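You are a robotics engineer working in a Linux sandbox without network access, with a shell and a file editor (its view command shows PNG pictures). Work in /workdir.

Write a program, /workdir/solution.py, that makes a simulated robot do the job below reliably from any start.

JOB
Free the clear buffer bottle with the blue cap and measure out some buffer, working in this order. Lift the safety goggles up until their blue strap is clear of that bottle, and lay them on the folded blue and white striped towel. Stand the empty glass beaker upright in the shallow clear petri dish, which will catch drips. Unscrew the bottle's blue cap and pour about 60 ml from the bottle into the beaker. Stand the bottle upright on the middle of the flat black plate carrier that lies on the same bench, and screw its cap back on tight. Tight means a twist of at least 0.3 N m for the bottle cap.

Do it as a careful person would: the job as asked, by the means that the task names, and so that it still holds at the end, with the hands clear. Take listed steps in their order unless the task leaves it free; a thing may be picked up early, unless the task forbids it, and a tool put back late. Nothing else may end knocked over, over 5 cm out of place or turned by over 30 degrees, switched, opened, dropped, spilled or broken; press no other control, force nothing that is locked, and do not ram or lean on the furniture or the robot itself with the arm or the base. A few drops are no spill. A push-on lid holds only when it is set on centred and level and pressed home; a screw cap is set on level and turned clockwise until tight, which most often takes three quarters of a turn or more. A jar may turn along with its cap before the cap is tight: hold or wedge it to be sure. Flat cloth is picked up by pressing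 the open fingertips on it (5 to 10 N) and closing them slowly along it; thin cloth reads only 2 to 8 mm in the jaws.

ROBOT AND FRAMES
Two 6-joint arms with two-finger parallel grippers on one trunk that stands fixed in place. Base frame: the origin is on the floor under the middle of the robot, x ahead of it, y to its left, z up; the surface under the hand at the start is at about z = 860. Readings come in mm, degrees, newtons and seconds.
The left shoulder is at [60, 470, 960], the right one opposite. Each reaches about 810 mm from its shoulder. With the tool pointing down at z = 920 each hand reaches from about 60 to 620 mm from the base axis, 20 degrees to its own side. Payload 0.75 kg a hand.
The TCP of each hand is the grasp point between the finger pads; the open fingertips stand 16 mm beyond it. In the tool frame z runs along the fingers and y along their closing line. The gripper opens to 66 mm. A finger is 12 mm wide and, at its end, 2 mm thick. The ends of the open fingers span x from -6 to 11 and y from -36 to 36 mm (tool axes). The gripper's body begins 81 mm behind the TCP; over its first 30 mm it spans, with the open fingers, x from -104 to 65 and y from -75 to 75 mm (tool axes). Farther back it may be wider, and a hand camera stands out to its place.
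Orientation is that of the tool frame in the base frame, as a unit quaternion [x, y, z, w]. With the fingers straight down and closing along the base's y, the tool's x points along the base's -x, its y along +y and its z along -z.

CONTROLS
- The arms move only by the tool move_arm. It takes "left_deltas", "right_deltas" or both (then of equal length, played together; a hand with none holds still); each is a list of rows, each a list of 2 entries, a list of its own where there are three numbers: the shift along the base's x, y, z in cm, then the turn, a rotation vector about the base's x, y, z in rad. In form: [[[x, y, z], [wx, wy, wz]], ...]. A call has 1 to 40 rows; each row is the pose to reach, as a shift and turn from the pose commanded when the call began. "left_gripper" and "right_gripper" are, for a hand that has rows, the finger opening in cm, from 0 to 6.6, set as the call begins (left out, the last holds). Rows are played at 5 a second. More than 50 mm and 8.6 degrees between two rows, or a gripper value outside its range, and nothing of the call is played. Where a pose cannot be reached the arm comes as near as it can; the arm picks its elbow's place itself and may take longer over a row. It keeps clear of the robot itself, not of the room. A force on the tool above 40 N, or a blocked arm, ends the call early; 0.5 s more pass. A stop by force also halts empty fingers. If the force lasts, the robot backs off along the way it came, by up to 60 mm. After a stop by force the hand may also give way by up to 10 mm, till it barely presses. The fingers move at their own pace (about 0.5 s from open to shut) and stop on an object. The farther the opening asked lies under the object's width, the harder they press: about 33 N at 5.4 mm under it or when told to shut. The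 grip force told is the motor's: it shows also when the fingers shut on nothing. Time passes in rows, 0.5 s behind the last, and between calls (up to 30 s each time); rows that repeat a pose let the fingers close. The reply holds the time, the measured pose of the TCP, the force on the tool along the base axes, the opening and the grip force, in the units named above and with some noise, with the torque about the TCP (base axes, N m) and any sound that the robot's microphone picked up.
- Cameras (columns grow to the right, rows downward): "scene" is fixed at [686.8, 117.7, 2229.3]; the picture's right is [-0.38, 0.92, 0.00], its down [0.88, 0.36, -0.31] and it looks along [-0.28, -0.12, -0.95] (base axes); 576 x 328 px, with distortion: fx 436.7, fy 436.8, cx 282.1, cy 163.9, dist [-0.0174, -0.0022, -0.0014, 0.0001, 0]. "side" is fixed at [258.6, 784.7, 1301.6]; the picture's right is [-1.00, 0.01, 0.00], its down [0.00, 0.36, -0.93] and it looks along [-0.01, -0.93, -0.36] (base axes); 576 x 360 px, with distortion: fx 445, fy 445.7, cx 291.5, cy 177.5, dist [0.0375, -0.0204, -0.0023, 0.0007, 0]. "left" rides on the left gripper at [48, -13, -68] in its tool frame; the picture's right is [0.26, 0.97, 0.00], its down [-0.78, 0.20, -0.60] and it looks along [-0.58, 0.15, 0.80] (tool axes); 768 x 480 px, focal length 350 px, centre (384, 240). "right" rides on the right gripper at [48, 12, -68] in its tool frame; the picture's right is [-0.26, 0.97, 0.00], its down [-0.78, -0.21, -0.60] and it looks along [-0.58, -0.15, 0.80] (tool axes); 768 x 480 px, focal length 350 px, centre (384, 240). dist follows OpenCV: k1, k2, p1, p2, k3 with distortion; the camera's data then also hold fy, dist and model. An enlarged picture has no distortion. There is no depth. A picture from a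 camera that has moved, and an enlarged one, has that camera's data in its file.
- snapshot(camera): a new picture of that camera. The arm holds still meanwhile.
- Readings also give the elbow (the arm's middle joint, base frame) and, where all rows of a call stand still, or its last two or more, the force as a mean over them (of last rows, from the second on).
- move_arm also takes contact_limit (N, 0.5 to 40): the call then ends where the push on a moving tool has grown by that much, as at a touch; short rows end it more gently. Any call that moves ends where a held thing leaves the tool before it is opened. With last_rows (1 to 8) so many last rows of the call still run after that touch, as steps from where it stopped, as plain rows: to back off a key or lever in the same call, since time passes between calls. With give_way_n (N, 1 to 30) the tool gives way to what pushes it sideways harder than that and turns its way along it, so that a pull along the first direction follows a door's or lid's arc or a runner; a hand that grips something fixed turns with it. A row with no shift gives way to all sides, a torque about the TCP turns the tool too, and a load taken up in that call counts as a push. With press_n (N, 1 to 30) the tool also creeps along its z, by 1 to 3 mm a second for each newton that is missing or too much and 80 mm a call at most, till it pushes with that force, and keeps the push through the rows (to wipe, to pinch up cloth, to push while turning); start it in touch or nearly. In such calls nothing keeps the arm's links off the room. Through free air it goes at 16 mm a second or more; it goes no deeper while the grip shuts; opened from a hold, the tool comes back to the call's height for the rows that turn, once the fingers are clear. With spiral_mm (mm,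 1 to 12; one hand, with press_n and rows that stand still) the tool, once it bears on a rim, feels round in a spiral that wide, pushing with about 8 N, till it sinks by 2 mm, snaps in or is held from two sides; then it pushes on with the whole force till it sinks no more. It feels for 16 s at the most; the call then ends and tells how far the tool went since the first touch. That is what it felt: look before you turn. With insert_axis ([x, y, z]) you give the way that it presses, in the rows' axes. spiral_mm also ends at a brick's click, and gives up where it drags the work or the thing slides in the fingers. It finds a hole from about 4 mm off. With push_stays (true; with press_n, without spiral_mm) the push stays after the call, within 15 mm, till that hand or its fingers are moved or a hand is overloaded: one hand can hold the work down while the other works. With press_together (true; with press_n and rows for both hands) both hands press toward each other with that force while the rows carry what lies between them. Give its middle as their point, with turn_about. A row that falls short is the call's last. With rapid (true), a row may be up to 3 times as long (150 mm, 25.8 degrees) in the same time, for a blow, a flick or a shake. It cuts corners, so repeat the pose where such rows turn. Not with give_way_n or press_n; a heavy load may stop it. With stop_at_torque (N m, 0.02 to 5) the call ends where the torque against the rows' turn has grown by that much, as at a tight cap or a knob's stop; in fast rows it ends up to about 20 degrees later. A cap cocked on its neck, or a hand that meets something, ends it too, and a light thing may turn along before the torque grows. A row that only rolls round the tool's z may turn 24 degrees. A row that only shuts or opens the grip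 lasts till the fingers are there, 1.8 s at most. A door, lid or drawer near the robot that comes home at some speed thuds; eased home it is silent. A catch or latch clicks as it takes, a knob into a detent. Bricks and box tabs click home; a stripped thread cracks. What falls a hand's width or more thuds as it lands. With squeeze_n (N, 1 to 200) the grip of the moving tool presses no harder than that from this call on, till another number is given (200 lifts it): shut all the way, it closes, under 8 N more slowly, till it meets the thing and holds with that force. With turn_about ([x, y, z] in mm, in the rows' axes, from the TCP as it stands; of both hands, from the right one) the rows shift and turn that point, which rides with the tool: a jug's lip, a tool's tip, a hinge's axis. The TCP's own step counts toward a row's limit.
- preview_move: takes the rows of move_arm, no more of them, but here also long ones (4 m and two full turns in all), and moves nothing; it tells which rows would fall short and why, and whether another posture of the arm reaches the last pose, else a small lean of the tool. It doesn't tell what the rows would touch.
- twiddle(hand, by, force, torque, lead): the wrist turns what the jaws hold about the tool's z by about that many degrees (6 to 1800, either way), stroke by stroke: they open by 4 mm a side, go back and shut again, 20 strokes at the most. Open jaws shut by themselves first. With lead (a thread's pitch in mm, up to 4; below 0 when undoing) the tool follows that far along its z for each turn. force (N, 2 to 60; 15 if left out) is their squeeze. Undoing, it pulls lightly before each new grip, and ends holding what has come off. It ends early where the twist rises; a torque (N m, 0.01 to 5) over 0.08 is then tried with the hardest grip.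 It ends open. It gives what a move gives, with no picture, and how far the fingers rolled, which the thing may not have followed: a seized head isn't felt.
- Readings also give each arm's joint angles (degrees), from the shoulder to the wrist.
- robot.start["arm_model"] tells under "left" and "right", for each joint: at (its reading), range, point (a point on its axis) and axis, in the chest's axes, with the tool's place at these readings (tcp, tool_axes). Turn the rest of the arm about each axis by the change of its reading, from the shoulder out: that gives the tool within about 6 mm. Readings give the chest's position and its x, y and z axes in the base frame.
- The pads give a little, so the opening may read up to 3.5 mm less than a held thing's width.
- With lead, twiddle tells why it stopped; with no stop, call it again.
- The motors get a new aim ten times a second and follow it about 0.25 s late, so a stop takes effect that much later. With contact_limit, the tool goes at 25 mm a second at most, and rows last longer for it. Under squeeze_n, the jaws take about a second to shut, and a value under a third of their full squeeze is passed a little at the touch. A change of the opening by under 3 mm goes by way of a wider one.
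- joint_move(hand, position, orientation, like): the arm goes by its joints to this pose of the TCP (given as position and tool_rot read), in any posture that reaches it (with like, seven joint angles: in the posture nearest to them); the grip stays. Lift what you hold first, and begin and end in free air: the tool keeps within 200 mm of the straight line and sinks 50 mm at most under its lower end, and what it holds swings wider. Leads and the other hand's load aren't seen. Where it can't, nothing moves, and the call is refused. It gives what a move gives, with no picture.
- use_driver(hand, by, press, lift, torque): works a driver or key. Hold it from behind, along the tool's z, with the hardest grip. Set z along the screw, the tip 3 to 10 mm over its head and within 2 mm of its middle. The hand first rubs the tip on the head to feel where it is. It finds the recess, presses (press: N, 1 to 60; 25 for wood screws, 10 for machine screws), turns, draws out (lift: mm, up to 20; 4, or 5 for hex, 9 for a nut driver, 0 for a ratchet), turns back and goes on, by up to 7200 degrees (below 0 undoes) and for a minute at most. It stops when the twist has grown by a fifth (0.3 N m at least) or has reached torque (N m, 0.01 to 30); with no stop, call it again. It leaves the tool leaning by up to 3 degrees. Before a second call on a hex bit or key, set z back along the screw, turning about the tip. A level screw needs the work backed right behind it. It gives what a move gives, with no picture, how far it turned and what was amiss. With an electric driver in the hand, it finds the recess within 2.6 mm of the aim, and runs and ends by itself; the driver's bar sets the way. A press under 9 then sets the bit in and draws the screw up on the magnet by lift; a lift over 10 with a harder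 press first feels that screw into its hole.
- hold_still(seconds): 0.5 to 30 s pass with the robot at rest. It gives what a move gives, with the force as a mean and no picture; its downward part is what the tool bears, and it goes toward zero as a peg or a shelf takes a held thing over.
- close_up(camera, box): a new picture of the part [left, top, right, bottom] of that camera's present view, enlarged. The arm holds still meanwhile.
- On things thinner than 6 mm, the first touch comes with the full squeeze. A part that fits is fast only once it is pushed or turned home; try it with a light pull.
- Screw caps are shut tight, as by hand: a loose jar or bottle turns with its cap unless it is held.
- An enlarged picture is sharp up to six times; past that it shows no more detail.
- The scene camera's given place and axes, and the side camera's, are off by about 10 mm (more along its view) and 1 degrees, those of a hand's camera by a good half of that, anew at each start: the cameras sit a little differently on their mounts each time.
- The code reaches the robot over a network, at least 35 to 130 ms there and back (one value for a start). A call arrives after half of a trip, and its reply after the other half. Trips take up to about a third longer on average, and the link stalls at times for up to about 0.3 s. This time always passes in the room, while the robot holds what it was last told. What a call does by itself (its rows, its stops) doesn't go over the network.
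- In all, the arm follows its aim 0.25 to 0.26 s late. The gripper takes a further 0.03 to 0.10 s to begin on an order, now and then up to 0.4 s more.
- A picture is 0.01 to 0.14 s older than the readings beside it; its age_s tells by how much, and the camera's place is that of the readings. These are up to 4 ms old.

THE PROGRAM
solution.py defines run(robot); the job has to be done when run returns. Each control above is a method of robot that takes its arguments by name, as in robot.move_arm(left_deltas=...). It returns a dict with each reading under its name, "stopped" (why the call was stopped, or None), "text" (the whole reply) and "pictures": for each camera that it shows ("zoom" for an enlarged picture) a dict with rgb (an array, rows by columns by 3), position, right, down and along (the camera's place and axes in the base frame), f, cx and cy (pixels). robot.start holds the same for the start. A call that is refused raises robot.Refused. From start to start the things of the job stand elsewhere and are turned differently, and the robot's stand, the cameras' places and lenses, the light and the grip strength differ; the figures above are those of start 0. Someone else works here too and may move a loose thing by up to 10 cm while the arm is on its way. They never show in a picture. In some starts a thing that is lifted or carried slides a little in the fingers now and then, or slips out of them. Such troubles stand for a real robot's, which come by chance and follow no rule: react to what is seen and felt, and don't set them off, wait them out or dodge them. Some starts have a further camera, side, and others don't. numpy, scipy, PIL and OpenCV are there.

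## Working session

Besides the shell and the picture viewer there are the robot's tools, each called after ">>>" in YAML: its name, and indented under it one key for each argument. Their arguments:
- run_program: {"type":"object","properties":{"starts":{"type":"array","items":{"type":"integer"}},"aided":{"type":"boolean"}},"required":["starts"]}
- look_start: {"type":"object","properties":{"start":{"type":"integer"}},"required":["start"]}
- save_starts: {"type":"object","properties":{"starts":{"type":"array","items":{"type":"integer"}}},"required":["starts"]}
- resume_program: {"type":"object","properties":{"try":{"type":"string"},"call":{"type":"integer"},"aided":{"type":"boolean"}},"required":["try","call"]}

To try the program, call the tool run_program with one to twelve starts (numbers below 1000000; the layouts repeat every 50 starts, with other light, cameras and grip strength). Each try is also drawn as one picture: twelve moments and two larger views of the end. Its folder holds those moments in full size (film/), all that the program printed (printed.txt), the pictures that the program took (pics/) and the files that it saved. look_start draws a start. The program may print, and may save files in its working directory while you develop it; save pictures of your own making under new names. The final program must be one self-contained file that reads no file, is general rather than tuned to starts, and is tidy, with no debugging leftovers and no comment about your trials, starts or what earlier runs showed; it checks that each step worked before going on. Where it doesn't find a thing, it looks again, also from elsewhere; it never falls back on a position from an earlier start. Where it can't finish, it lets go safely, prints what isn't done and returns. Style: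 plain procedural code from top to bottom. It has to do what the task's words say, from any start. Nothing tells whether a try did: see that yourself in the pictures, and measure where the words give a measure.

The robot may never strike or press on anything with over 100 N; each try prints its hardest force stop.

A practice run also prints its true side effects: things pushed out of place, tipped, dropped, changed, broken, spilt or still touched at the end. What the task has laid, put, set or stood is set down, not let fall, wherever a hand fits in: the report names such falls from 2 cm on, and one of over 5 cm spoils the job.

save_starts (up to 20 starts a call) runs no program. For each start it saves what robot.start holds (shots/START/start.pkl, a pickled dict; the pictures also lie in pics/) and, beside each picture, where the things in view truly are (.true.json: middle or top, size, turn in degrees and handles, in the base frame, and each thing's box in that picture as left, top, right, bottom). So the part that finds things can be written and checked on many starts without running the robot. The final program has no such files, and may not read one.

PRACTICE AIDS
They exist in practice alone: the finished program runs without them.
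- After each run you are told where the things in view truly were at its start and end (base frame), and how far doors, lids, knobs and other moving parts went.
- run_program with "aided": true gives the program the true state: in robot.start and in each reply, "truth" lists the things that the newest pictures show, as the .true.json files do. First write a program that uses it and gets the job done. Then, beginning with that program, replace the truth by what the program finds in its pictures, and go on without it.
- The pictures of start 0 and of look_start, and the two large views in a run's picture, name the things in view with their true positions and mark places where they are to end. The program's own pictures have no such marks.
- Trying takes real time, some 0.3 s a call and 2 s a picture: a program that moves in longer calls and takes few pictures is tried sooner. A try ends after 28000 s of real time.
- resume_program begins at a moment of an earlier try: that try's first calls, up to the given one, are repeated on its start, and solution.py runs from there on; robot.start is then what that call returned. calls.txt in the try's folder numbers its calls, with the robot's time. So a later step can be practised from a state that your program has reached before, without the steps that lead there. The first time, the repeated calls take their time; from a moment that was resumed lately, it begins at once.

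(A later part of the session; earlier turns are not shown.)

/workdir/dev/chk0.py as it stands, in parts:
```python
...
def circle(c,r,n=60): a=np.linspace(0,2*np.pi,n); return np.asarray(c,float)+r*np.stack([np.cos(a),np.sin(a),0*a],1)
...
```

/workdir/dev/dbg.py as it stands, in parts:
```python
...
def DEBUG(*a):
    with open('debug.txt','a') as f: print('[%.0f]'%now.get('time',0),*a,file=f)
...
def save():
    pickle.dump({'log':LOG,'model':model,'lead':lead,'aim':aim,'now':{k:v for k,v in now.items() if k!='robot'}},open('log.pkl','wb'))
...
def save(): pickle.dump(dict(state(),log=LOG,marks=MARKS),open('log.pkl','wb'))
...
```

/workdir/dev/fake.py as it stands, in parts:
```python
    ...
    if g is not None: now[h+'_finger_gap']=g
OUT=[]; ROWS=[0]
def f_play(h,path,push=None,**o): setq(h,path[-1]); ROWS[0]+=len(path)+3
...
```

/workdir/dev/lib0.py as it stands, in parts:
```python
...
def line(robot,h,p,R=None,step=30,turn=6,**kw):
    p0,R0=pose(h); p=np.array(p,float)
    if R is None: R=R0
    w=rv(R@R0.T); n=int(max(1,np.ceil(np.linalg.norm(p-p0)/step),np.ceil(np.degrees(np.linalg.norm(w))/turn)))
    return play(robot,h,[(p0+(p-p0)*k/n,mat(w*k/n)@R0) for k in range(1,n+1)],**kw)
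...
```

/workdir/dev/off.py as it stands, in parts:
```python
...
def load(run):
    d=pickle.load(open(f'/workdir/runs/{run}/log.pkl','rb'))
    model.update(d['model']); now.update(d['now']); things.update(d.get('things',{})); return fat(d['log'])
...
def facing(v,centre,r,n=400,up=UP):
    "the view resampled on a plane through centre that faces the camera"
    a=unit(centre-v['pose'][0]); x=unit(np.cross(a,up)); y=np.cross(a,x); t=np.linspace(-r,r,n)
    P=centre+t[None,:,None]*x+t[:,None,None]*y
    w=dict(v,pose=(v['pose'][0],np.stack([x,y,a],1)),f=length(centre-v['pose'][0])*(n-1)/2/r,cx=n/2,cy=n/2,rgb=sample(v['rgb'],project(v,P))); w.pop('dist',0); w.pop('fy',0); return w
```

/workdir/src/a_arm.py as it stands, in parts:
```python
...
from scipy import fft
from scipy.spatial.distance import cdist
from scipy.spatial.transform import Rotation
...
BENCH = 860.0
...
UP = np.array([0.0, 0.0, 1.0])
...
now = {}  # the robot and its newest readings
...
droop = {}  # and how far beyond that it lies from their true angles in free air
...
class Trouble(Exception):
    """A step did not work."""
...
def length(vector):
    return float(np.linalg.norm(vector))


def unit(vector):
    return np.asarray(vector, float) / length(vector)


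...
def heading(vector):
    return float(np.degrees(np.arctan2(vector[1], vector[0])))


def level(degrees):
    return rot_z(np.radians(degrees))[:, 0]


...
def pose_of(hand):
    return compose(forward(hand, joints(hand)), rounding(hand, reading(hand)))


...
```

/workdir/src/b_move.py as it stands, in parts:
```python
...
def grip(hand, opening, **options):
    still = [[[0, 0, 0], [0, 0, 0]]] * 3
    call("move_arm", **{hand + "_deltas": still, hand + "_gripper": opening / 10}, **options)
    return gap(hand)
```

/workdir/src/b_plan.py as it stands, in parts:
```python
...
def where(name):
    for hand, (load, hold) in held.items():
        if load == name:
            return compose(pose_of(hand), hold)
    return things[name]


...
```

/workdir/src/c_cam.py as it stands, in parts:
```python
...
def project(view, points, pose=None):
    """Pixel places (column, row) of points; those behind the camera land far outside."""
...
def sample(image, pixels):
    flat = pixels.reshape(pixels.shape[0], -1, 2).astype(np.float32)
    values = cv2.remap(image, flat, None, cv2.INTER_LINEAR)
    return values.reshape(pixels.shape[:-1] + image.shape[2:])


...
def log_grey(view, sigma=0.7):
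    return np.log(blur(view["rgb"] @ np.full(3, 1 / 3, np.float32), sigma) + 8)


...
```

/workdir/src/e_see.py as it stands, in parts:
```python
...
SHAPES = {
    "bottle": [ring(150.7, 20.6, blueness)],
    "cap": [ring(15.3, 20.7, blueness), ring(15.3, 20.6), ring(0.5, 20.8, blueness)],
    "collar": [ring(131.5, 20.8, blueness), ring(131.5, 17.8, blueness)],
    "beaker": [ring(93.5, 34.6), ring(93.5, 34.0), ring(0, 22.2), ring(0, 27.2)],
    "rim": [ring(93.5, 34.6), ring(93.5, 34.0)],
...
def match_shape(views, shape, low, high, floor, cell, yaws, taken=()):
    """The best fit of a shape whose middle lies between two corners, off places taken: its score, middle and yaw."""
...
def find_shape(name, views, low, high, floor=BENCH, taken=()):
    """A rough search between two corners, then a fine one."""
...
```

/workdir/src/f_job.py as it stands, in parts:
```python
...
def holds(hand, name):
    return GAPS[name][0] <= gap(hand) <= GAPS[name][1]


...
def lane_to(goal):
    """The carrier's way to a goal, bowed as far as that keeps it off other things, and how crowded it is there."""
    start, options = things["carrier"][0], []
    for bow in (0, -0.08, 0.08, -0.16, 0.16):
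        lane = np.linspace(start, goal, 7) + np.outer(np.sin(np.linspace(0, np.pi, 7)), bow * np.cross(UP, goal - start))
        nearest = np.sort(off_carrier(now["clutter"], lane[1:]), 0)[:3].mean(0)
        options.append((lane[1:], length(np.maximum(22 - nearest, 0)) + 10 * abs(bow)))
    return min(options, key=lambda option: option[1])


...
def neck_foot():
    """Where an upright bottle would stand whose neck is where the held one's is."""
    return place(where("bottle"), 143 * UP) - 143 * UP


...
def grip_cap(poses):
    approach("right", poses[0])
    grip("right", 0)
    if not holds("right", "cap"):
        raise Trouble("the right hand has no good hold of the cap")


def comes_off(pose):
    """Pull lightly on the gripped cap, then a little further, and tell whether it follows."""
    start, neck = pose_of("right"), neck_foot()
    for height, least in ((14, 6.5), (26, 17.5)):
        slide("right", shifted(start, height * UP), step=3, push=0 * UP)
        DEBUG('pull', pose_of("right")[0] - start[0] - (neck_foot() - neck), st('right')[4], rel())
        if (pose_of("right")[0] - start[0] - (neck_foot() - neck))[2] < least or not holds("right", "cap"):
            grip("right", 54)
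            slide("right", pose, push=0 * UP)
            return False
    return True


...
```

```bash
cd /workdir && python3 - <<'E'
from dev.ed import Ed
Ed('src/f_job.py').rep('''        if (pose_of("right")[0] - start[0] - (neck_foot() - neck))[2] < least or not holds("right", "cap"):
            grip("right", 54)
''','''        if not holds("right", "cap"):
            raise Trouble("the cap slips out of the fingers")
        if (pose_of("right")[0] - start[0] - (neck_foot() - neck))[2] < least:
''').save()
Ed('dev/fake.py').rep("OUT=[]; ROWS=[0]","OUT=[]; ROWS=[0]; droop.update(left=0,right=0)").save()
E
time timeout 550 python3 -m dev.lane "[4,13,14,16,28,36,9,21]"
```

```text
4 spot [-30. -15.] goal [-72. 156.] towel -5 clutter 31 dish 186 bottle 57
13 spot [0. 0.] goal [-72. 108.] towel 28 clutter 24 dish 228 bottle 112
14 spot [0. 0.] goal [-12. 120.] towel 23 clutter 26 dish 193 bottle 87
16 spot [0. 0.] goal [-24. 132.] towel 31 clutter 69 dish 323 bottle 96
28 spot [ 0. 45.] goal [-144.  156.] towel 24 clutter 43 dish 140 bottle 55
36 spot [-15. -30.] goal [-48.  84.] towel 0 clutter 29 dish 238 bottle 118
9 spot [0. 0.] goal [-12. 156.] towel 23 clutter 53 dish 109 bottle 59
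21 spot [0. 0.] goal [-60. 156.] towel 23 clutter 59 dish 238 bottle 63
real	0m8.102s
user	0m8.188s
sys	0m0.115s
```

```bash
cd /workdir && sed -i 's/for bow in (0, -0.08, 0.08, -0.16, 0.16):/for bow in (0, -0.08, 0.08, -0.16, 0.16, -0.25, 0.25):/' src/f_job.py && cat > dev/v12.py <<'E'
from dev.off import *
rows=[]
for run in sys.argv[1].split(','):
    L=[v for t,v in load(run) if t=='pour']; foot=pickle.load(open(f'/workdir/runs/{run}/log.pkl','rb'))['now']['beaker at pour']
    row=[]
    for i in eval(sys.argv[2]):
        f=facing(L[i],foot+22*UP,48,336); im=bgr(f,.8)
        for z in range(0,45,10):
            p=project(f,foot+z*UP+40*f['pose'][1][:,0]).astype(int); cv2.line(im,tuple(p),(p[0]+10,p[1]),(0,0,255),1)
        row.append(im[70:300])
    d=foot-L[0]['pose'][0]; print(run,len(L),L[0]['rgb'].shape,'dist %.0f slope %.2f px/mm %.1f'%(length(d[:2]),-(d[2]+20)/length(d[:2]),L[0]['f']/length(d)))
    rows.append(np.hstack(row))
cv2.imwrite('/tmp/m.png',np.vstack(rows))
E
python3 -m dev.v12 035_start5,039_start38,040_start72,040_start53,040_start59,040_start85,040_start101 "[0,5,6,8,9]"
```

```text
035_start5 10 (480, 768, 3) dist 219 slope 0.10 px/mm 4.6
039_start38 10 (480, 768, 3) dist 297 slope 0.17 px/mm 4.4
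040_start72 10 (480, 768, 3) dist 218 slope 0.17 px/mm 4.4
040_start53 10 (480, 768, 3) dist 418 slope 0.37 px/mm 4.5
040_start59 10 (480, 768, 3) dist 206 slope 0.34 px/mm 4.4
040_start85 10 (480, 768, 3) dist 206 slope 0.36 px/mm 4.4
040_start101 10 (480, 768, 3) dist 276 slope 0.36 px/mm 4.4
```

View /tmp/m.png

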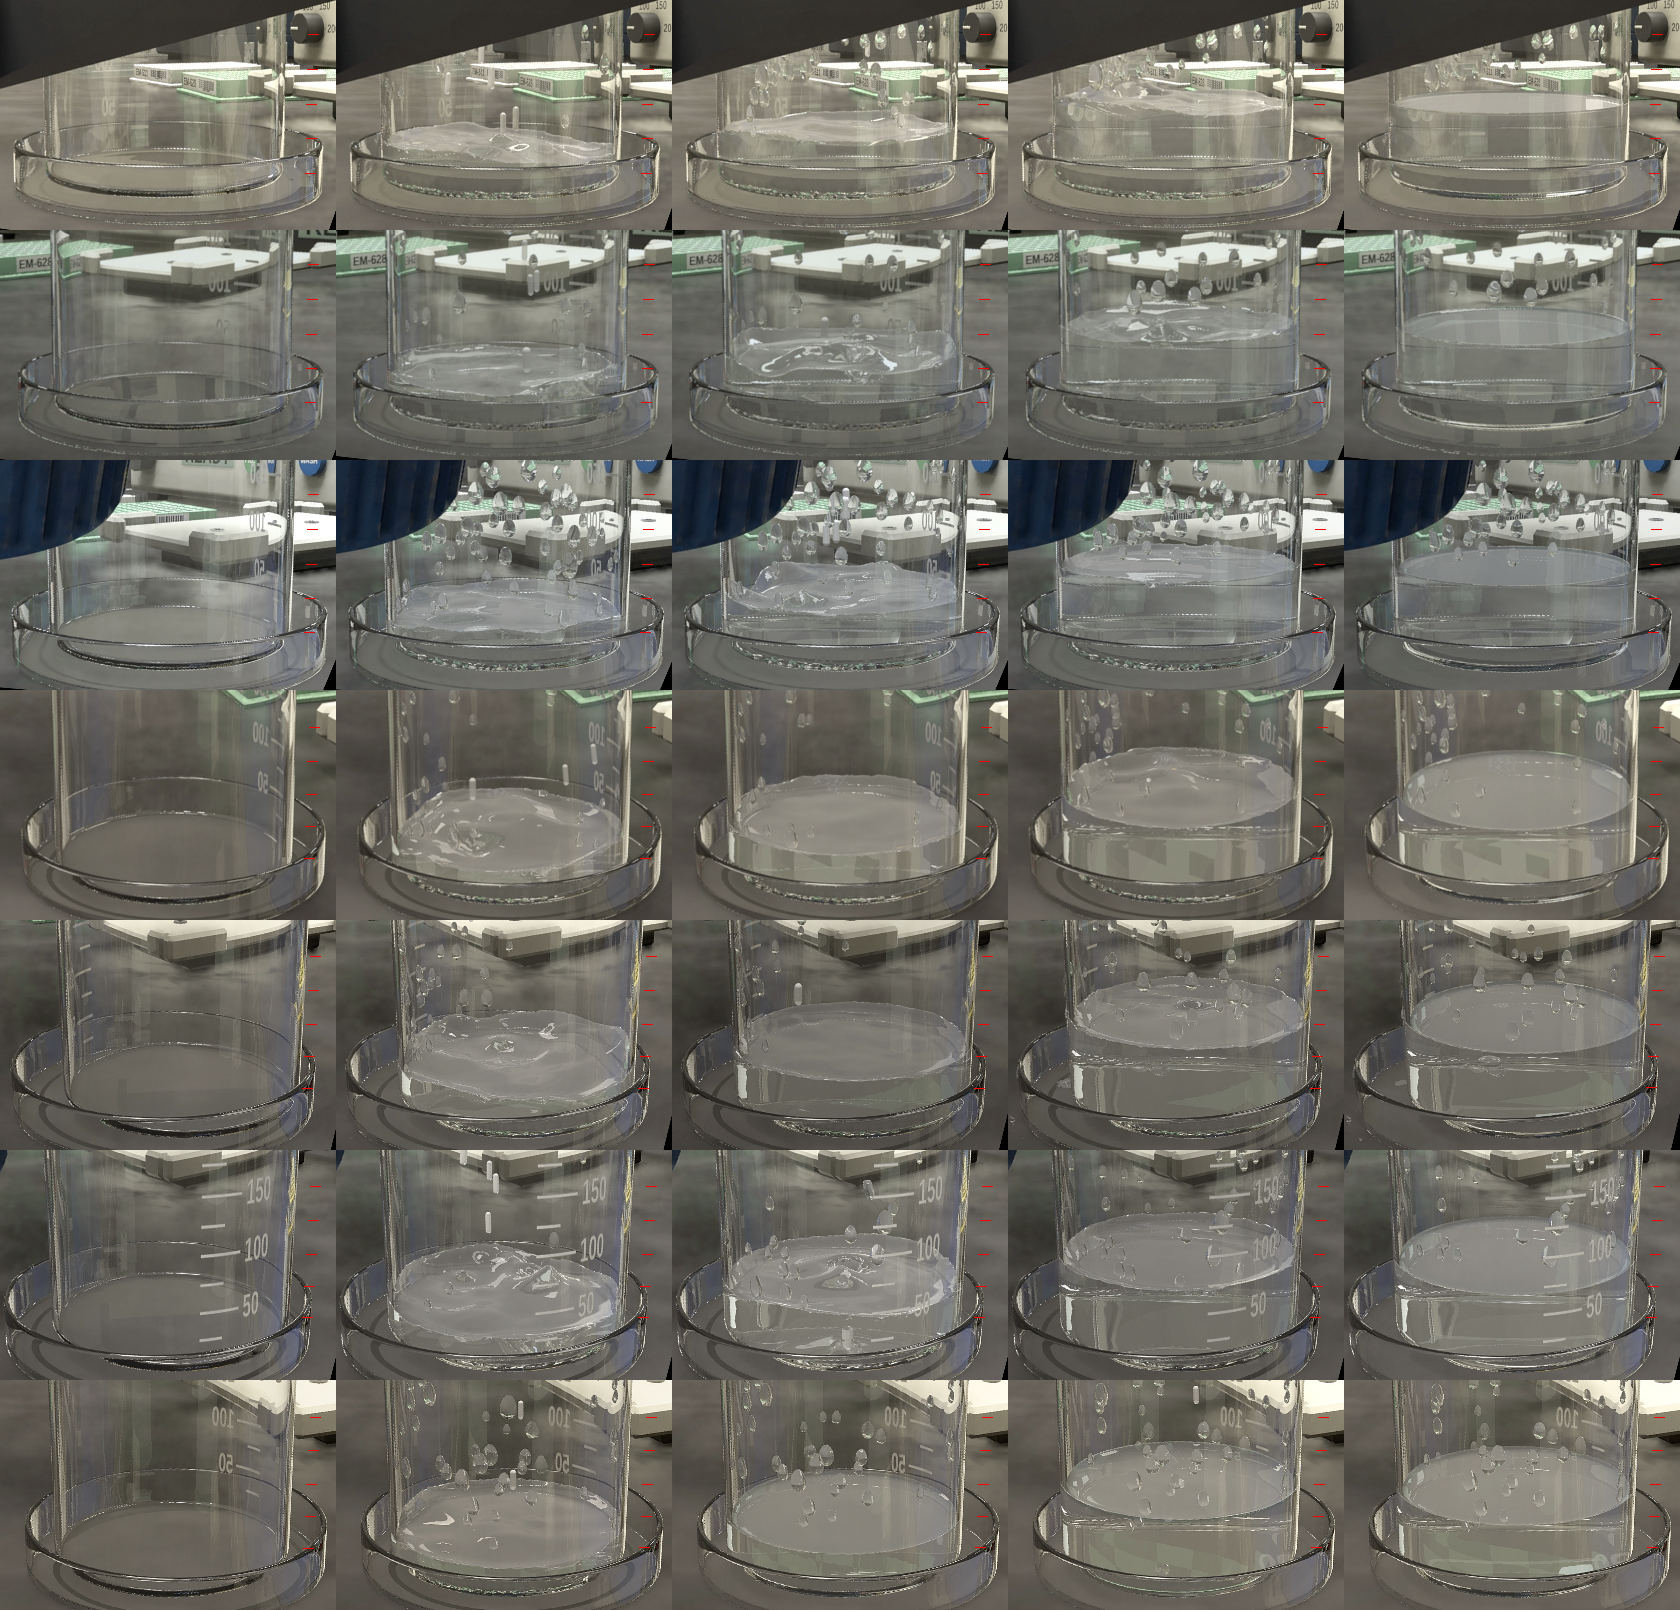

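```bash
cd /workdir && cat > dev/lev.py <<'E'
from dev.off import *
BORE=32.3
def brims(view, middles, first):
    """For level discs as wide as the beaker's bore, by how much they outshine their surroundings along the far and near edges."""
    towards = heading(middles[0, 0] - first["pose"][0])
    arc = np.array([BORE * level(towards + turn) for turn in np.linspace(-62, 62, 24)])
    grey = log_grey(view, 1.2)
    def step(points, inward):
        a, b = (sample(grey, project(view, (middles[:, :, None] + points + s * inward).reshape(len(middles), -1, 3))) for s in (1, -1))
        return (a - b).reshape(*middles.shape[:2], -1)
    return np.stack([step(arc, -0.7 * UP), step(-arc, 0.7 * UP)])
if __name__=='__main__':
  rows=[]
  for run in sys.argv[1].split(','):
    L=[v for t,v in load(run) if t=='pour']; foot=pickle.load(open(f'/workdir/runs/{run}/log.pkl','rb'))['now']['beaker at pour']
    across=level(heading(foot-L[0]['pose'][0])+90)
    xs=np.arange(-8,8.1,1); zs=np.arange(-6,12,.25)
    M=foot+xs[:,None,None]*across+zs[None,:,None]*UP
    S=np.tanh(brims(L[0],M,L[0])[0]/.03).mean(2); i,j=np.unravel_index(S.argmax(),S.shape); floor=M[i,j]
    prof=S.max(0); second=prof[np.abs(zs-zs[j])>2].max()
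    print(run,'floor dx %.0f dz %.2f score %.2f second %.2f at %.1f'%(xs[i],zs[j],S.max(),second,zs[np.where(prof==second)[0][0]]))
    xs=np.arange(-4,4.1,1); zs=np.arange(0,40,.25); M=floor+xs[:,None,None]*across+zs[None,:,None]*UP; ref=brims(L[0],M,L[0]); out=[]; row=[]
    for k,v in enumerate(L):
        B=brims(v,M,L[0]); C=np.tanh((B-np.maximum(ref,0)*0-ref)/.04).mean(3); S=C.mean(0); i,j=np.unravel_index(S.argmax(),S.shape); prof=S.max(0)
        out.append('%.1f(%.2f/%.2f)'%(zs[j],S.max(),prof[np.abs(zs-zs[j])>2.5].max()))
        if k in (0,4,5,6,9):
            f=facing(v,foot+22*UP,48,336); im=bgr(f,.8); c=floor if k==0 else M[i,j]
            for a in range(0,360,15): cv2.circle(im,np.round(project(f,c+BORE*level(a))).astype(int).tolist(),1,(0,0,255),-1)
            row.append(im[70:300])
    print('  ',' '.join(out[1:]),'dx',xs[i],'far/near',C[:,i,j]); rows.append(np.hstack(row))
  cv2.imwrite('/tmp/m.png',np.vstack(rows))
E
python3 -m dev.lev 040_start53,040_start59,040_start85,040_start101,039_start38,040_start72
```

```text
040_start53 floor dx -2 dz 3.00 score 1.00 second 0.93 at 0.2
   2.5(0.24/0.23) 0.5(0.21/0.18) 2.5(0.33/0.22) 0.2(0.28/0.24) 5.8(0.71/0.58) 11.0(0.69/0.48) 15.8(0.91/0.48) 20.0(0.83/0.48) 19.0(0.94/0.42) dx 0.0 far/near [0.97 0.91]
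040_start59 floor dx -4 dz 0.75 score 0.96 second 0.81 at 3.0
   13.8(0.45/0.42) 13.8(0.59/0.37) 13.8(0.47/0.36) 5.2(0.77/0.43) 8.0(0.58/0.52) 15.8(0.76/0.41) 18.5(0.59/0.46) 24.2(0.61/0.60) 22.2(0.83/0.46) dx 1.0 far/near [0.75 0.92]
040_start85 floor dx -1 dz 2.50 score 0.98 second 0.89 at -0.8
   24.2(0.21/0.19) 37.8(0.20/0.19) 16.2(0.30/0.20) 16.2(0.30/0.28) 1.8(0.57/0.57) 13.5(0.56/0.40) 16.8(0.59/0.47) 21.0(0.70/0.61) 18.0(0.86/0.55) dx 0.0 far/near [0.79 0.92]
040_start101 floor dx -4 dz -0.50 score 0.99 second 0.86 at 3.0
   15.2(0.36/0.30) 5.2(0.36/0.29) 1.5(0.32/0.29) 0.2(0.74/0.48) 6.0(0.71/0.57) 12.2(0.95/0.46) 19.2(0.75/0.47) 23.2(0.85/0.54) 20.5(0.89/0.44) dx 3.0 far/near [0.84 0.95]
039_start38 floor dx -1 dz 3.25 score 0.59 second 0.53 at -0.2
   39.8(0.48/0.37) 30.8(0.49/0.35) 31.0(0.46/0.39) 0.2(0.49/0.48) 6.8(0.66/0.66) 11.8(0.54/0.51) 16.8(0.75/0.56) 4.5(0.57/0.55) 18.2(0.67/0.59) dx 0.0 far/near [0.71 0.62]
040_start72 floor dx 0 dz -0.50 score 0.93 second 0.46 at 8.0
   0.0(0.42/0.36) 0.0(0.48/0.32) 9.8(0.33/0.32) 34.2(0.37/0.29) 4.2(0.69/0.61) 17.2(0.54/0.42) 17.0(0.85/0.43) 20.5(0.80/0.59) 20.8(0.95/0.61) dx -4.0 far/near [0.99 0.92]
```

View /tmp/m.png

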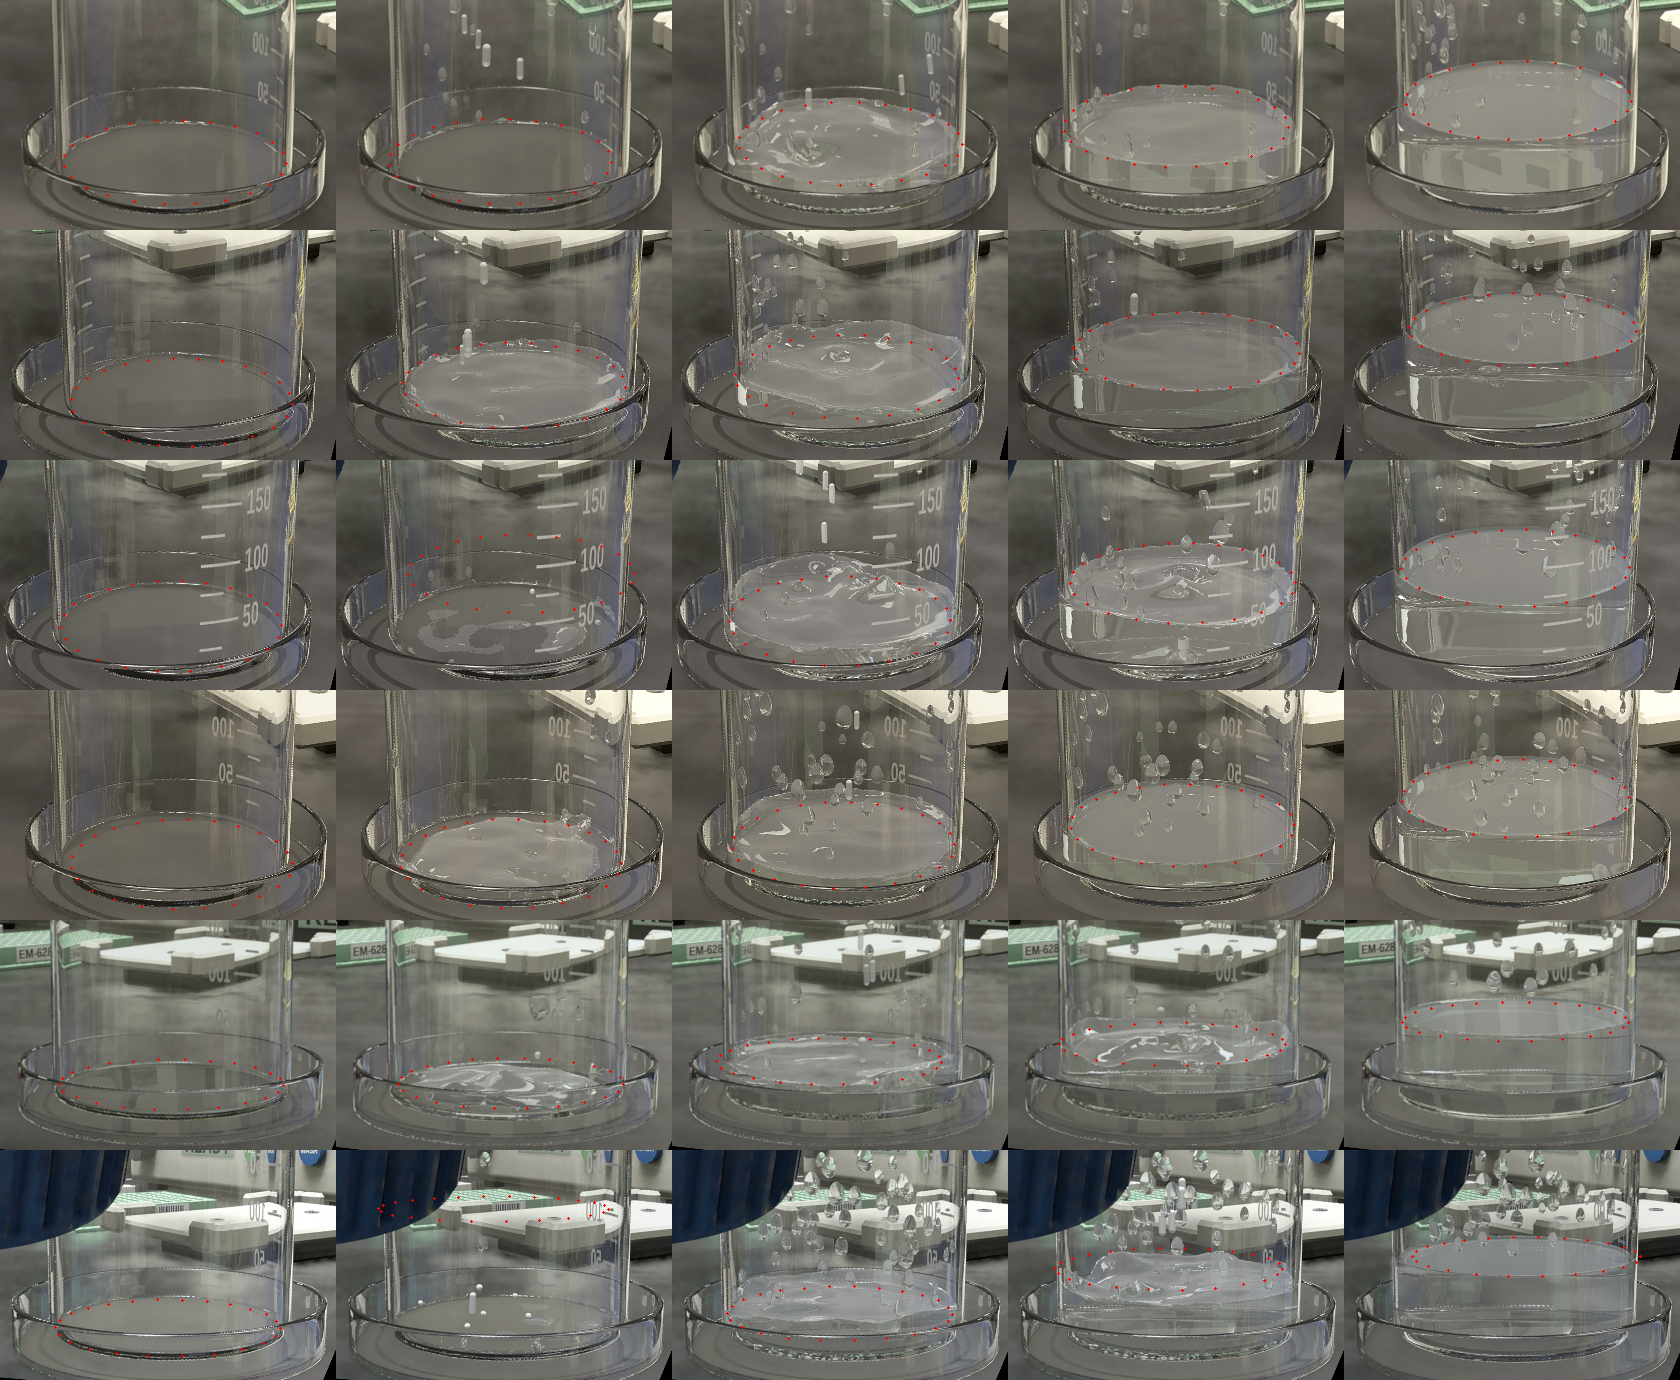

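```bash
cd /workdir && cat > dev/v13.py <<'E'
from dev.off import *
rows=[]
for run in sys.argv[1].split(','):
    L=[v for t,v in load(run) if t=='pour']; foot=pickle.load(open(f'/workdir/runs/{run}/log.pkl','rb'))['now']['beaker at pour']
    f=facing(L[int(sys.argv[2])],foot+12*UP,50,800); g=log_grey(f,1.0); m=np.median(g); im=np.clip(128+260*(g-m),0,255).astype(np.uint8); im=cv2.cvtColor(im,cv2.COLOR_GRAY2BGR)
    t=heading(foot-L[0]['pose'][0])
    for z in range(-4,13,2):
        p=project(f,foot+z*UP+32.3*level(t)).astype(int); cv2.line(im,(p[0]-(14 if z==0 else 6),p[1]),(p[0],p[1]),(0,0,255),1)
    rows.append(im[190:680])
cv2.imwrite('/tmp/m.png',np.vstack([np.hstack(rows[:2]),np.hstack(rows[2:])]))
E
python3 -m dev.v13 040_start53,040_start59,040_start85,040_start101 0
```

```text
(no output)
```

View /tmp/m.png

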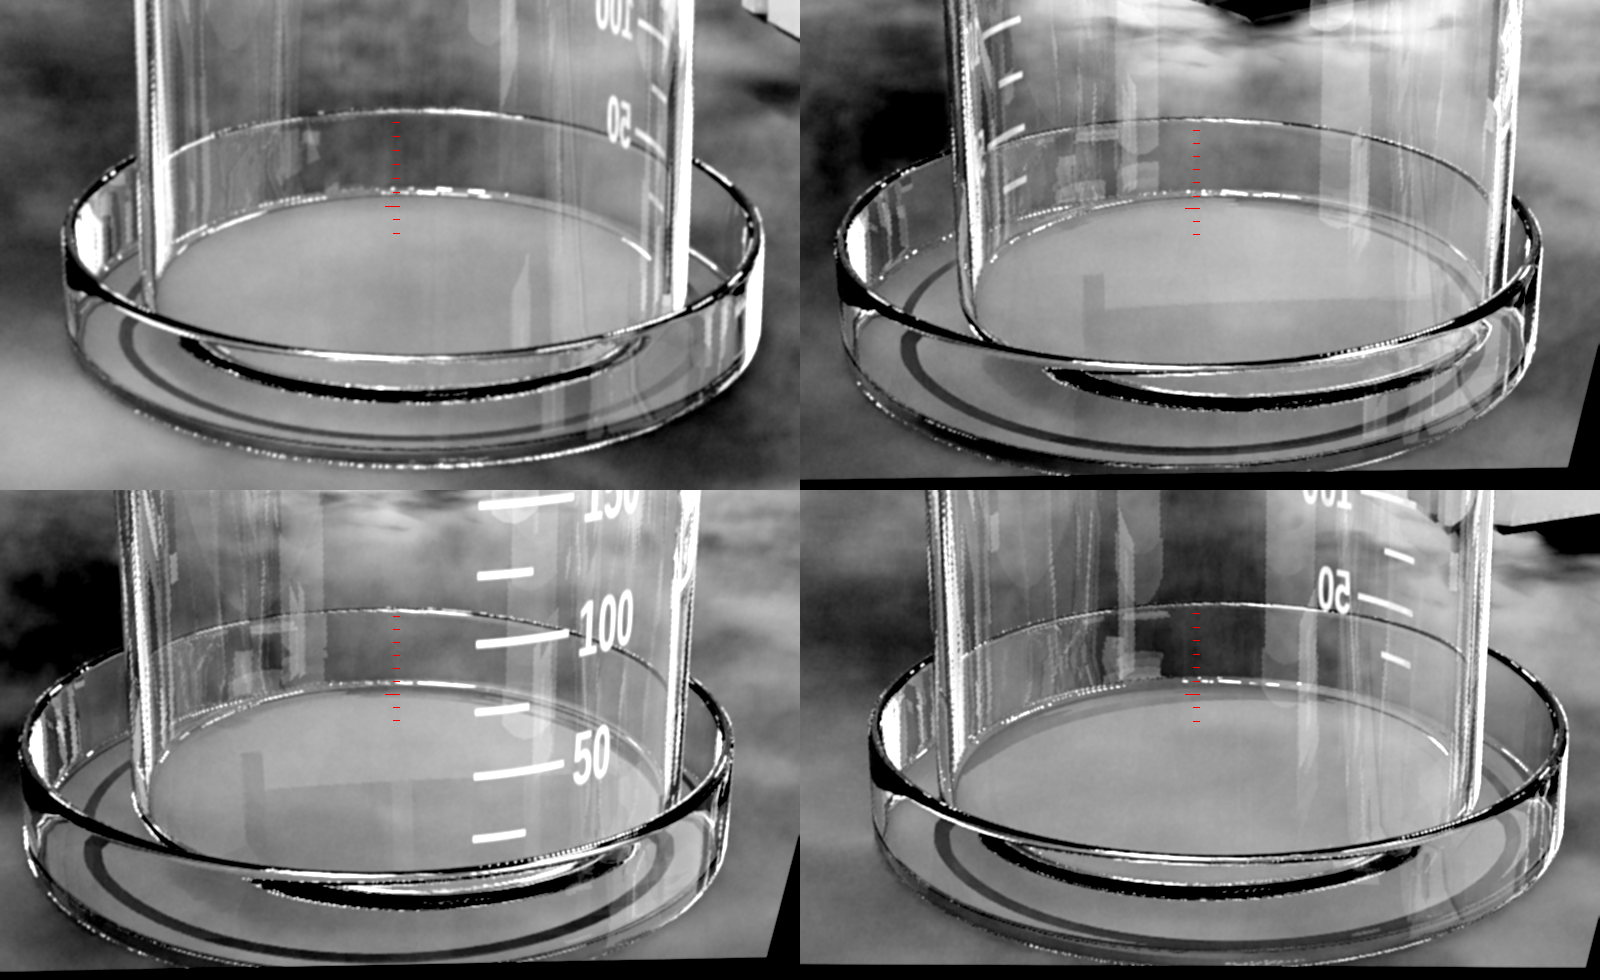

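```bash
cd /workdir && cat > dev/lev2.py <<'E'
from dev.lev import *
rows=[]
for run in sys.argv[1].split(','):
    L=[v for t,v in load(run) if t=='pour']; D=pickle.load(open(f'/workdir/runs/{run}/log.pkl','rb')); T=D['marks']['start_pour']['things']; foot=T['beaker'][0]; dish=T['dish'][0]
    v=L[0]; v['clear'][:]=1; t=heading(foot-v['pose'][0]); across=level(t+90)
    sc,mid,_=find_shape('dish',[v],dish[:2]-20,dish[:2]+20); d=mid-dish; ray=unit(dish-v['pose'][0]); sh=d-(d@ray)*ray
    # direct search in the facing plane
    best=[]
    for dz in np.arange(-5,5.1,.5):
        s,m,_=match_shape([v],SHAPES['dish'],dish[:2]-14,dish[:2]+14,BENCH+dz,.5,[0]); best.append((round(s,2),dz,((m-dish)@level(t)).round(1)))
    print(run,'score %.2f along %.1f across %.1f shift'%(sc,d@level(t),d@across),sh,'best',max(best),'nearest',min(best,key=lambda b:abs(b[2])))
    foot=foot+sh
    xs=np.arange(-3,3.1,1); zs=np.arange(-6,40,.25); M=foot+xs[:,None,None]*across+zs[None,:,None]*UP; ref=brims(v,M,v)
    S=np.tanh((brims(L[9],M,v)-ref)/.04).mean((0,3)); i,j=np.unravel_index(S.argmax(),S.shape)
    print('    level',zs[j],'dx',xs[i],S.max())
    # unrolled near and far walls
    ang=np.arange(-180,180,.6); z=np.arange(45,-2,-.2)
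    P=foot+xs[i]*across+np.array([34.2*level(t+a+90) for a in ang])[None]+z[:,None,None]*UP
    im=sample(bgr(L[9],.8),project(L[9],P)); im=np.ascontiguousarray(im)
    for h in range(0,45,5): cv2.line(im,(0,int((45-h)/.2)),(10 if h%10 else 20,int((45-h)/.2)),(0,0,255))
    cv2.line(im,(440,int((45-zs[j])/.2)),(460,int((45-zs[j])/.2)),(0,255,0))
    g=sample(log_grey(v),project(v,P)); 
    rows.append(np.hstack([im,cv2.cvtColor(np.clip(128+200*(g-np.median(g)),0,255).astype(np.uint8),8)]))
cv2.imwrite('/tmp/m.png',np.vstack(rows))
E
python3 -m dev.lev2 040_start53,040_start59,040_start85,040_start101
```

```text
040_start53 score 0.47 along 1.2 across 0.3 shift [-0.24  0.31  0.42] best (0.49, np.float64(5.0), np.float64(-13.0)) nearest (0.47, np.float64(0.0), np.float64(1.0))
    level 21.5 dx -2.0 0.9642589
040_start59 score 0.50 along 4.6 across -1.2 shift [ 1.49 -0.07  1.69] best (0.51, np.float64(1.0), np.float64(2.0)) nearest (0.5, np.float64(1.5), np.float64(0.6))
    level 21.25 dx -1.0 0.85286546
040_start85 score 0.47 along 4.4 across 4.3 shift [-2.87  3.33  1.72] best (0.47, np.float64(1.0), np.float64(1.9)) nearest (0.46, np.float64(1.5), np.float64(0.5))
    level 19.0 dx -2.0 0.73268145
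040_start101 score 0.46 along -0.3 across -2.1 shift [ 1.91 -0.97 -0.12] best (0.46, np.float64(0.5), np.float64(-1.3)) nearest (0.46, np.float64(0.0), np.float64(-0.2))
    level 20.25 dx 1.0 0.89095896
```

View /tmp/m.png

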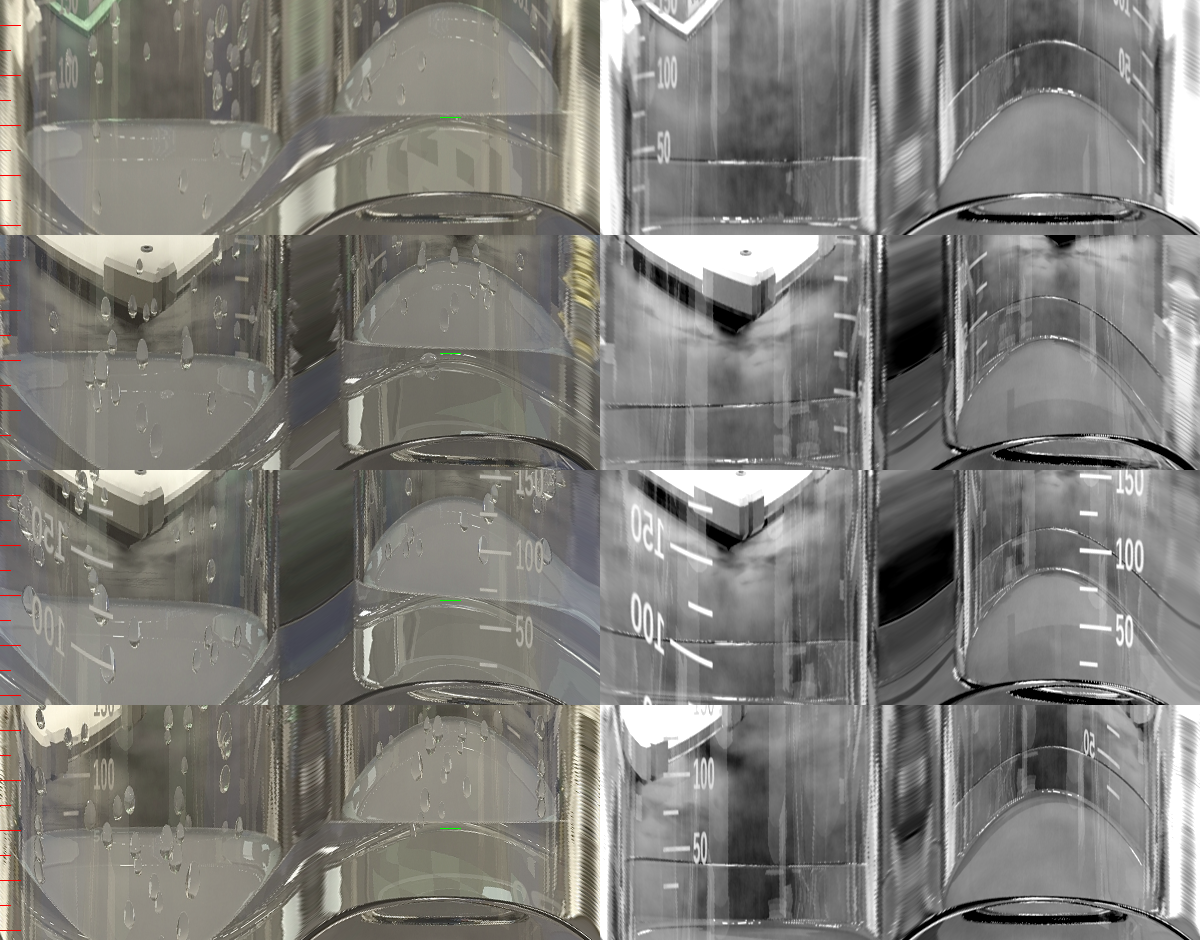

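```bash
cd /workdir && cat > dev/lev3.py <<'E'
from dev.off import *
BORE=32.3
def steps_down(view, foot, heights, turns):
    towards = heading(foot - view["pose"][0])
    middles = foot + np.arange(-8, 9)[:, None, None] * level(towards + 90) + heights[:, None] * UP
    points = middles[:, :, None] + [BORE * level(towards + turn) for turn in turns]
    grey = log_grey(view, 1.2)
    return sample(grey, project(view, points - 0.7 * UP)) - sample(grey, project(view, points + 0.7 * UP))
rows=[]
for run in sys.argv[1].split(','):
    L=[v for t,v in load(run) if t=='pour']; D=pickle.load(open(f'/workdir/runs/{run}/log.pkl','rb')); foot=D['now']['beaker at pour']
    zs=np.arange(-8,10,.25); out=[]
    for k in (0,1,2,9):
        S=np.tanh(steps_down(L[k],foot,zs,np.linspace(152,208,16))/1.0).mean(2).max(0); j=S.argmax(); sec=S[np.abs(zs-zs[j])>2]
        out.append('%.2f(%.2f/%.2f@%.0f)'%(zs[j],S[j],sec.max(),zs[S==sec.max()][0]))
        if k==0: z0=zs[j]
    print(run,'base',*out); foot=foot+z0*UP
    zs=np.arange(0,45,.25); far=np.linspace(-60,60,24); sign=np.repeat([1,-1],24); turns=np.r_[far,far+180]
    ref=steps_down(L[0],foot,zs,turns)
    for w in (1,0):
        out=[]
        for v in L:
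            C=np.tanh((steps_down(v,foot,zs,turns)-w*ref)*sign/.04); S=C.mean(2).max(0); j=S.argmax(); out.append('%.1f(%.2f/%.2f)'%(zs[j],S[j],S[np.abs(zs-zs[j])>2.5].max()))
        print('  ',*out[1:])
E
python3 -m dev.lev3 040_start53,040_start59,040_start85,040_start101,039_start38,040_start72,035_start5
```

```text
040_start53 base 0.25(0.71/0.29@-8) 0.50(0.71/0.30@-8) 0.50(0.73/0.29@-8) 0.75(0.40/0.24@-7)
   1.8(0.33/0.22) 1.8(0.25/0.22) 5.2(0.32/0.31) 14.5(0.25/0.24) 9.0(0.71/0.62) 14.5(0.66/0.47) 18.2(0.88/0.50) 22.5(0.76/0.52) 21.8(0.94/0.46)
   2.2(0.69/0.49) 2.2(0.68/0.47) 2.2(0.66/0.43) 2.2(0.61/0.47) 9.0(0.70/0.66) 14.0(0.83/0.49) 18.5(0.90/0.51) 22.8(0.71/0.52) 21.5(0.89/0.42)
040_start59 base 0.75(0.74/0.34@-5) 1.00(0.74/0.34@-5) 1.00(0.74/0.35@-5) 2.75(0.33/0.29@0)
   13.8(0.37/0.37) 13.8(0.56/0.37) 43.8(0.43/0.35) 5.0(0.82/0.45) 5.2(0.59/0.57) 15.8(0.82/0.42) 18.5(0.70/0.49) 24.2(0.66/0.63) 22.2(0.82/0.50)
   2.0(0.61/0.42) 2.2(0.67/0.43) 2.0(0.69/0.43) 5.0(0.76/0.55) 4.8(0.56/0.54) 15.8(0.77/0.52) 18.5(0.69/0.55) 24.5(0.72/0.51) 22.2(0.75/0.45)
040_start85 base 0.25(0.74/0.27@4) 0.25(0.73/0.24@4) 0.25(0.74/0.22@4) 2.00(0.33/0.18@-0)
   1.0(0.25/0.24) 18.5(0.28/0.24) 25.8(0.32/0.31) 18.5(0.34/0.28) 8.5(0.61/0.55) 15.8(0.60/0.47) 19.0(0.64/0.55) 23.2(0.72/0.66) 20.2(0.87/0.58)
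   2.0(0.60/0.60) 13.2(0.63/0.56) 13.5(0.59/0.56) 13.5(0.63/0.50) 4.8(0.65/0.57) 15.2(0.62/0.52) 19.0(0.65/0.50) 22.8(0.52/0.48) 20.2(0.96/0.43)
040_start101 base 0.25(0.74/0.28@5) 0.25(0.75/0.26@5) 0.25(0.74/0.28@5) 0.25(0.50/0.14@5)
   14.2(0.37/0.30) 14.2(0.33/0.31) 14.2(0.36/0.33) 0.0(0.64/0.53) 6.5(0.75/0.37) 11.8(1.00/0.43) 18.5(0.81/0.51) 22.5(0.83/0.50) 19.8(0.86/0.47)
   2.2(0.60/0.46) 2.5(0.61/0.42) 2.2(0.60/0.46) 5.5(0.61/0.58) 6.0(0.75/0.39) 11.8(0.98/0.44) 18.5(0.81/0.50) 22.5(0.84/0.45) 19.8(0.92/0.44)
039_start38 base 0.25(0.52/0.18@9) 0.25(0.57/0.18@9) 0.25(0.54/0.20@9) 1.75(0.51/0.13@-6)
   33.5(0.43/0.41) 43.0(0.50/0.47) 43.0(0.50/0.50) 0.8(0.80/0.51) 8.8(0.73/0.57) 0.0(0.66/0.59) 20.0(0.83/0.75) 0.5(0.77/0.57) 0.2(0.80/0.68)
   42.5(0.82/0.61) 42.8(0.83/0.66) 43.0(0.83/0.62) 43.0(0.84/0.75) 43.2(0.77/0.73) 43.5(0.77/0.61) 20.0(0.76/0.76) 43.0(0.79/0.65) 22.5(0.87/0.75)
040_start72 base -0.75(0.76/0.12@5) -1.00(0.78/0.13@4) -1.00(0.78/0.13@4) -1.25(0.51/0.16@7)
   0.0(0.62/0.36) 0.0(0.68/0.41) 0.0(0.61/0.43) 37.5(0.43/0.34) 4.5(0.70/0.60) 17.2(0.65/0.53) 17.2(0.91/0.44) 20.0(0.85/0.55) 21.2(0.98/0.59)
   0.5(0.71/0.57) 0.2(0.73/0.58) 0.2(0.65/0.57) 0.8(0.72/0.56) 8.5(0.67/0.56) 13.2(0.72/0.60) 17.2(0.85/0.53) 21.2(0.77/0.52) 21.0(0.96/0.48)
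035_start5 base 0.25(0.62/0.20@-6) 0.00(0.64/0.20@-6) 0.00(0.64/0.19@-6) 1.75(0.32/0.24@-0)
   1.0(0.65/0.44) 0.8(0.67/0.53) 0.8(0.66/0.58) 32.2(0.59/0.44) 8.5(0.81/0.67) 12.2(0.81/0.81) 16.8(0.92/0.74) 0.2(0.80/0.54) 20.8(0.91/0.79)
   1.5(0.97/0.65) 1.8(0.97/0.63) 1.5(0.95/0.69) 1.8(0.80/0.69) 7.2(0.82/0.64) 14.5(0.82/0.58) 16.5(0.93/0.52) 20.0(0.74/0.56) 20.5(0.98/0.57)
```

```bash
cd /workdir && python3 - <<'E'
from dev.ed import Ed
e=Ed('src/e_see.py')
e.s=e.s.rstrip('\n')+'''


BORE, ML_PER_MM = 32.3, 3.29  # the beaker's inner radius, and its graduation
LEVELS = np.arange(0, 45, 0.25)
EDGES = np.r_[np.linspace(-60, 60, 24), np.linspace(120, 240, 24)]  # the far and the near edge of a surface, in degrees


def steps_down(view, foot, heights, turns):
    """How much lighter it is just under than just over the beaker's wall: by shift aside, height and turn round it."""
    towards = heading(foot - view["pose"][0])
    middles = foot + np.arange(-8, 9)[:, None, None] * level(towards + 90) + heights[:, None] * UP
    points = middles[:, :, None] + [BORE * level(towards + turn) for turn in turns]
    grey = log_grey(view, 1.2)
    return sample(grey, project(view, points - 0.7 * UP)) - sample(grey, project(view, points + 0.7 * UP))


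def surface_edges(view, foot):
    """How much a surface at each level would outshine its surroundings along its edges."""
    return steps_down(view, foot, LEVELS, EDGES) * np.sign(np.cos(np.radians(EDGES)))


def base_height(view, foot):
    """How far over its supposed foot a view shows the dark edge of the empty beaker's base."""
    heights = np.arange(-6, 6, 0.25)
    scores = np.tanh(steps_down(view, foot, heights, np.linspace(152, 208, 16))).mean(2).max(0)
    DEBUG('base', heights[scores.argmax()], scores.max())
    if scores.max() < 0.4:
        raise Trouble("the beaker's base is not to be seen")
    return heights[scores.argmax()]


def contents(view, foot, when_empty):
    """The millilitres in the beaker, or None if no still surface shows that was not there before."""
    scores = np.tanh((surface_edges(view, foot) - maximum_filter1d(when_empty.clip(0), 3, axis=1)) / 0.04).mean(2).max(0)
    DEBUG('level', LEVELS[scores.argmax()], round(scores.max(), 2), round(scores[np.abs(LEVELS - LEVELS[scores.argmax()]) > 2.5].max(), 2))
    return ML_PER_MM * LEVELS[scores.argmax()] if scores.max() > 0.55 else None
'''
e.save()
Ed('src/a_arm.py').rep("from scipy.spatial.distance","from scipy.ndimage import maximum_filter1d\nfrom scipy.spatial.distance").save()
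E
cat > dev/lev4.py <<'E'
from dev.off import *
import dev.off as O
out=[]; O.DEBUG=lambda *a: out.append('%.1f(%.2f/%.2f)'%(a+(0,))[1:4])
for run in sys.argv[1].split(','):
    L=[v for t,v in load(run) if t=='pour']; foot=now['beaker at pour']; out.clear()
    foot=foot+base_height(L[0],foot)*UP; ref=surface_edges(L[0],foot)
    for v in L[1:]: contents(v,foot,ref)
    print(run[4:],*out)
E
python3 -m dev.lev4 040_start53,040_start59,040_start85,040_start101,039_start38,040_start72,035_start5
```

```text
start53 0.2(0.71/0.00) 7.8(-0.08/-0.12) 9.2(-0.08/-0.15) 8.0(-0.06/-0.13) 7.8(-0.02/-0.11) 9.0(0.67/0.41) 14.2(0.53/0.35) 18.5(0.85/0.28) 22.8(0.70/0.24) 21.5(0.89/0.17)
start59 0.8(0.74/0.00) 13.5(-0.07/-0.08) 13.5(-0.00/-0.13) 13.5(-0.05/-0.10) 5.2(0.61/0.07) 8.0(0.42/0.22) 15.8(0.73/0.19) 18.5(0.58/0.23) 24.2(0.57/0.45) 22.2(0.70/0.16)
start85 0.2(0.74/0.00) 5.8(-0.17/-0.26) 6.2(-0.18/-0.24) 6.0(-0.16/-0.22) 6.5(0.03/-0.19) 4.8(0.41/0.33) 15.2(0.50/0.24) 19.0(0.54/0.14) 18.8(0.45/0.45) 20.2(0.86/0.36)
start101 0.2(0.74/0.00) 17.0(-0.13/-0.14) 7.5(-0.13/-0.16) 7.0(-0.06/-0.13) 6.8(0.26/0.11) 6.2(0.59/0.14) 11.8(0.98/0.22) 18.5(0.71/0.33) 22.2(0.77/0.39) 20.0(0.81/0.24)
start38 0.2(0.52/0.00) 4.8(-0.19/-0.20) 43.2(0.25/-0.04) 43.0(0.32/-0.03) 43.0(0.32/0.18) 9.8(0.61/0.32) 15.0(0.41/0.36) 20.0(0.67/0.39) 43.2(0.42/0.40) 0.0(0.57/0.49)
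start72 -0.8(0.76/0.00) 8.2(-0.18/-0.28) 8.5(-0.21/-0.27) 34.2(-0.08/-0.16) 34.2(0.03/-0.06) 8.5(0.43/0.28) 9.0(0.28/0.27) 17.2(0.76/0.20) 20.5(0.60/0.09) 21.0(0.86/0.08)
start5 0.2(0.62/0.00) 44.2(-0.11/-0.13) 32.0(0.09/-0.08) 32.0(0.14/-0.05) 32.2(0.17/-0.08) 4.2(0.57/0.54) 14.2(0.67/0.23) 16.8(0.89/0.35) 4.0(0.32/0.30) 20.5(0.76/0.37)
```

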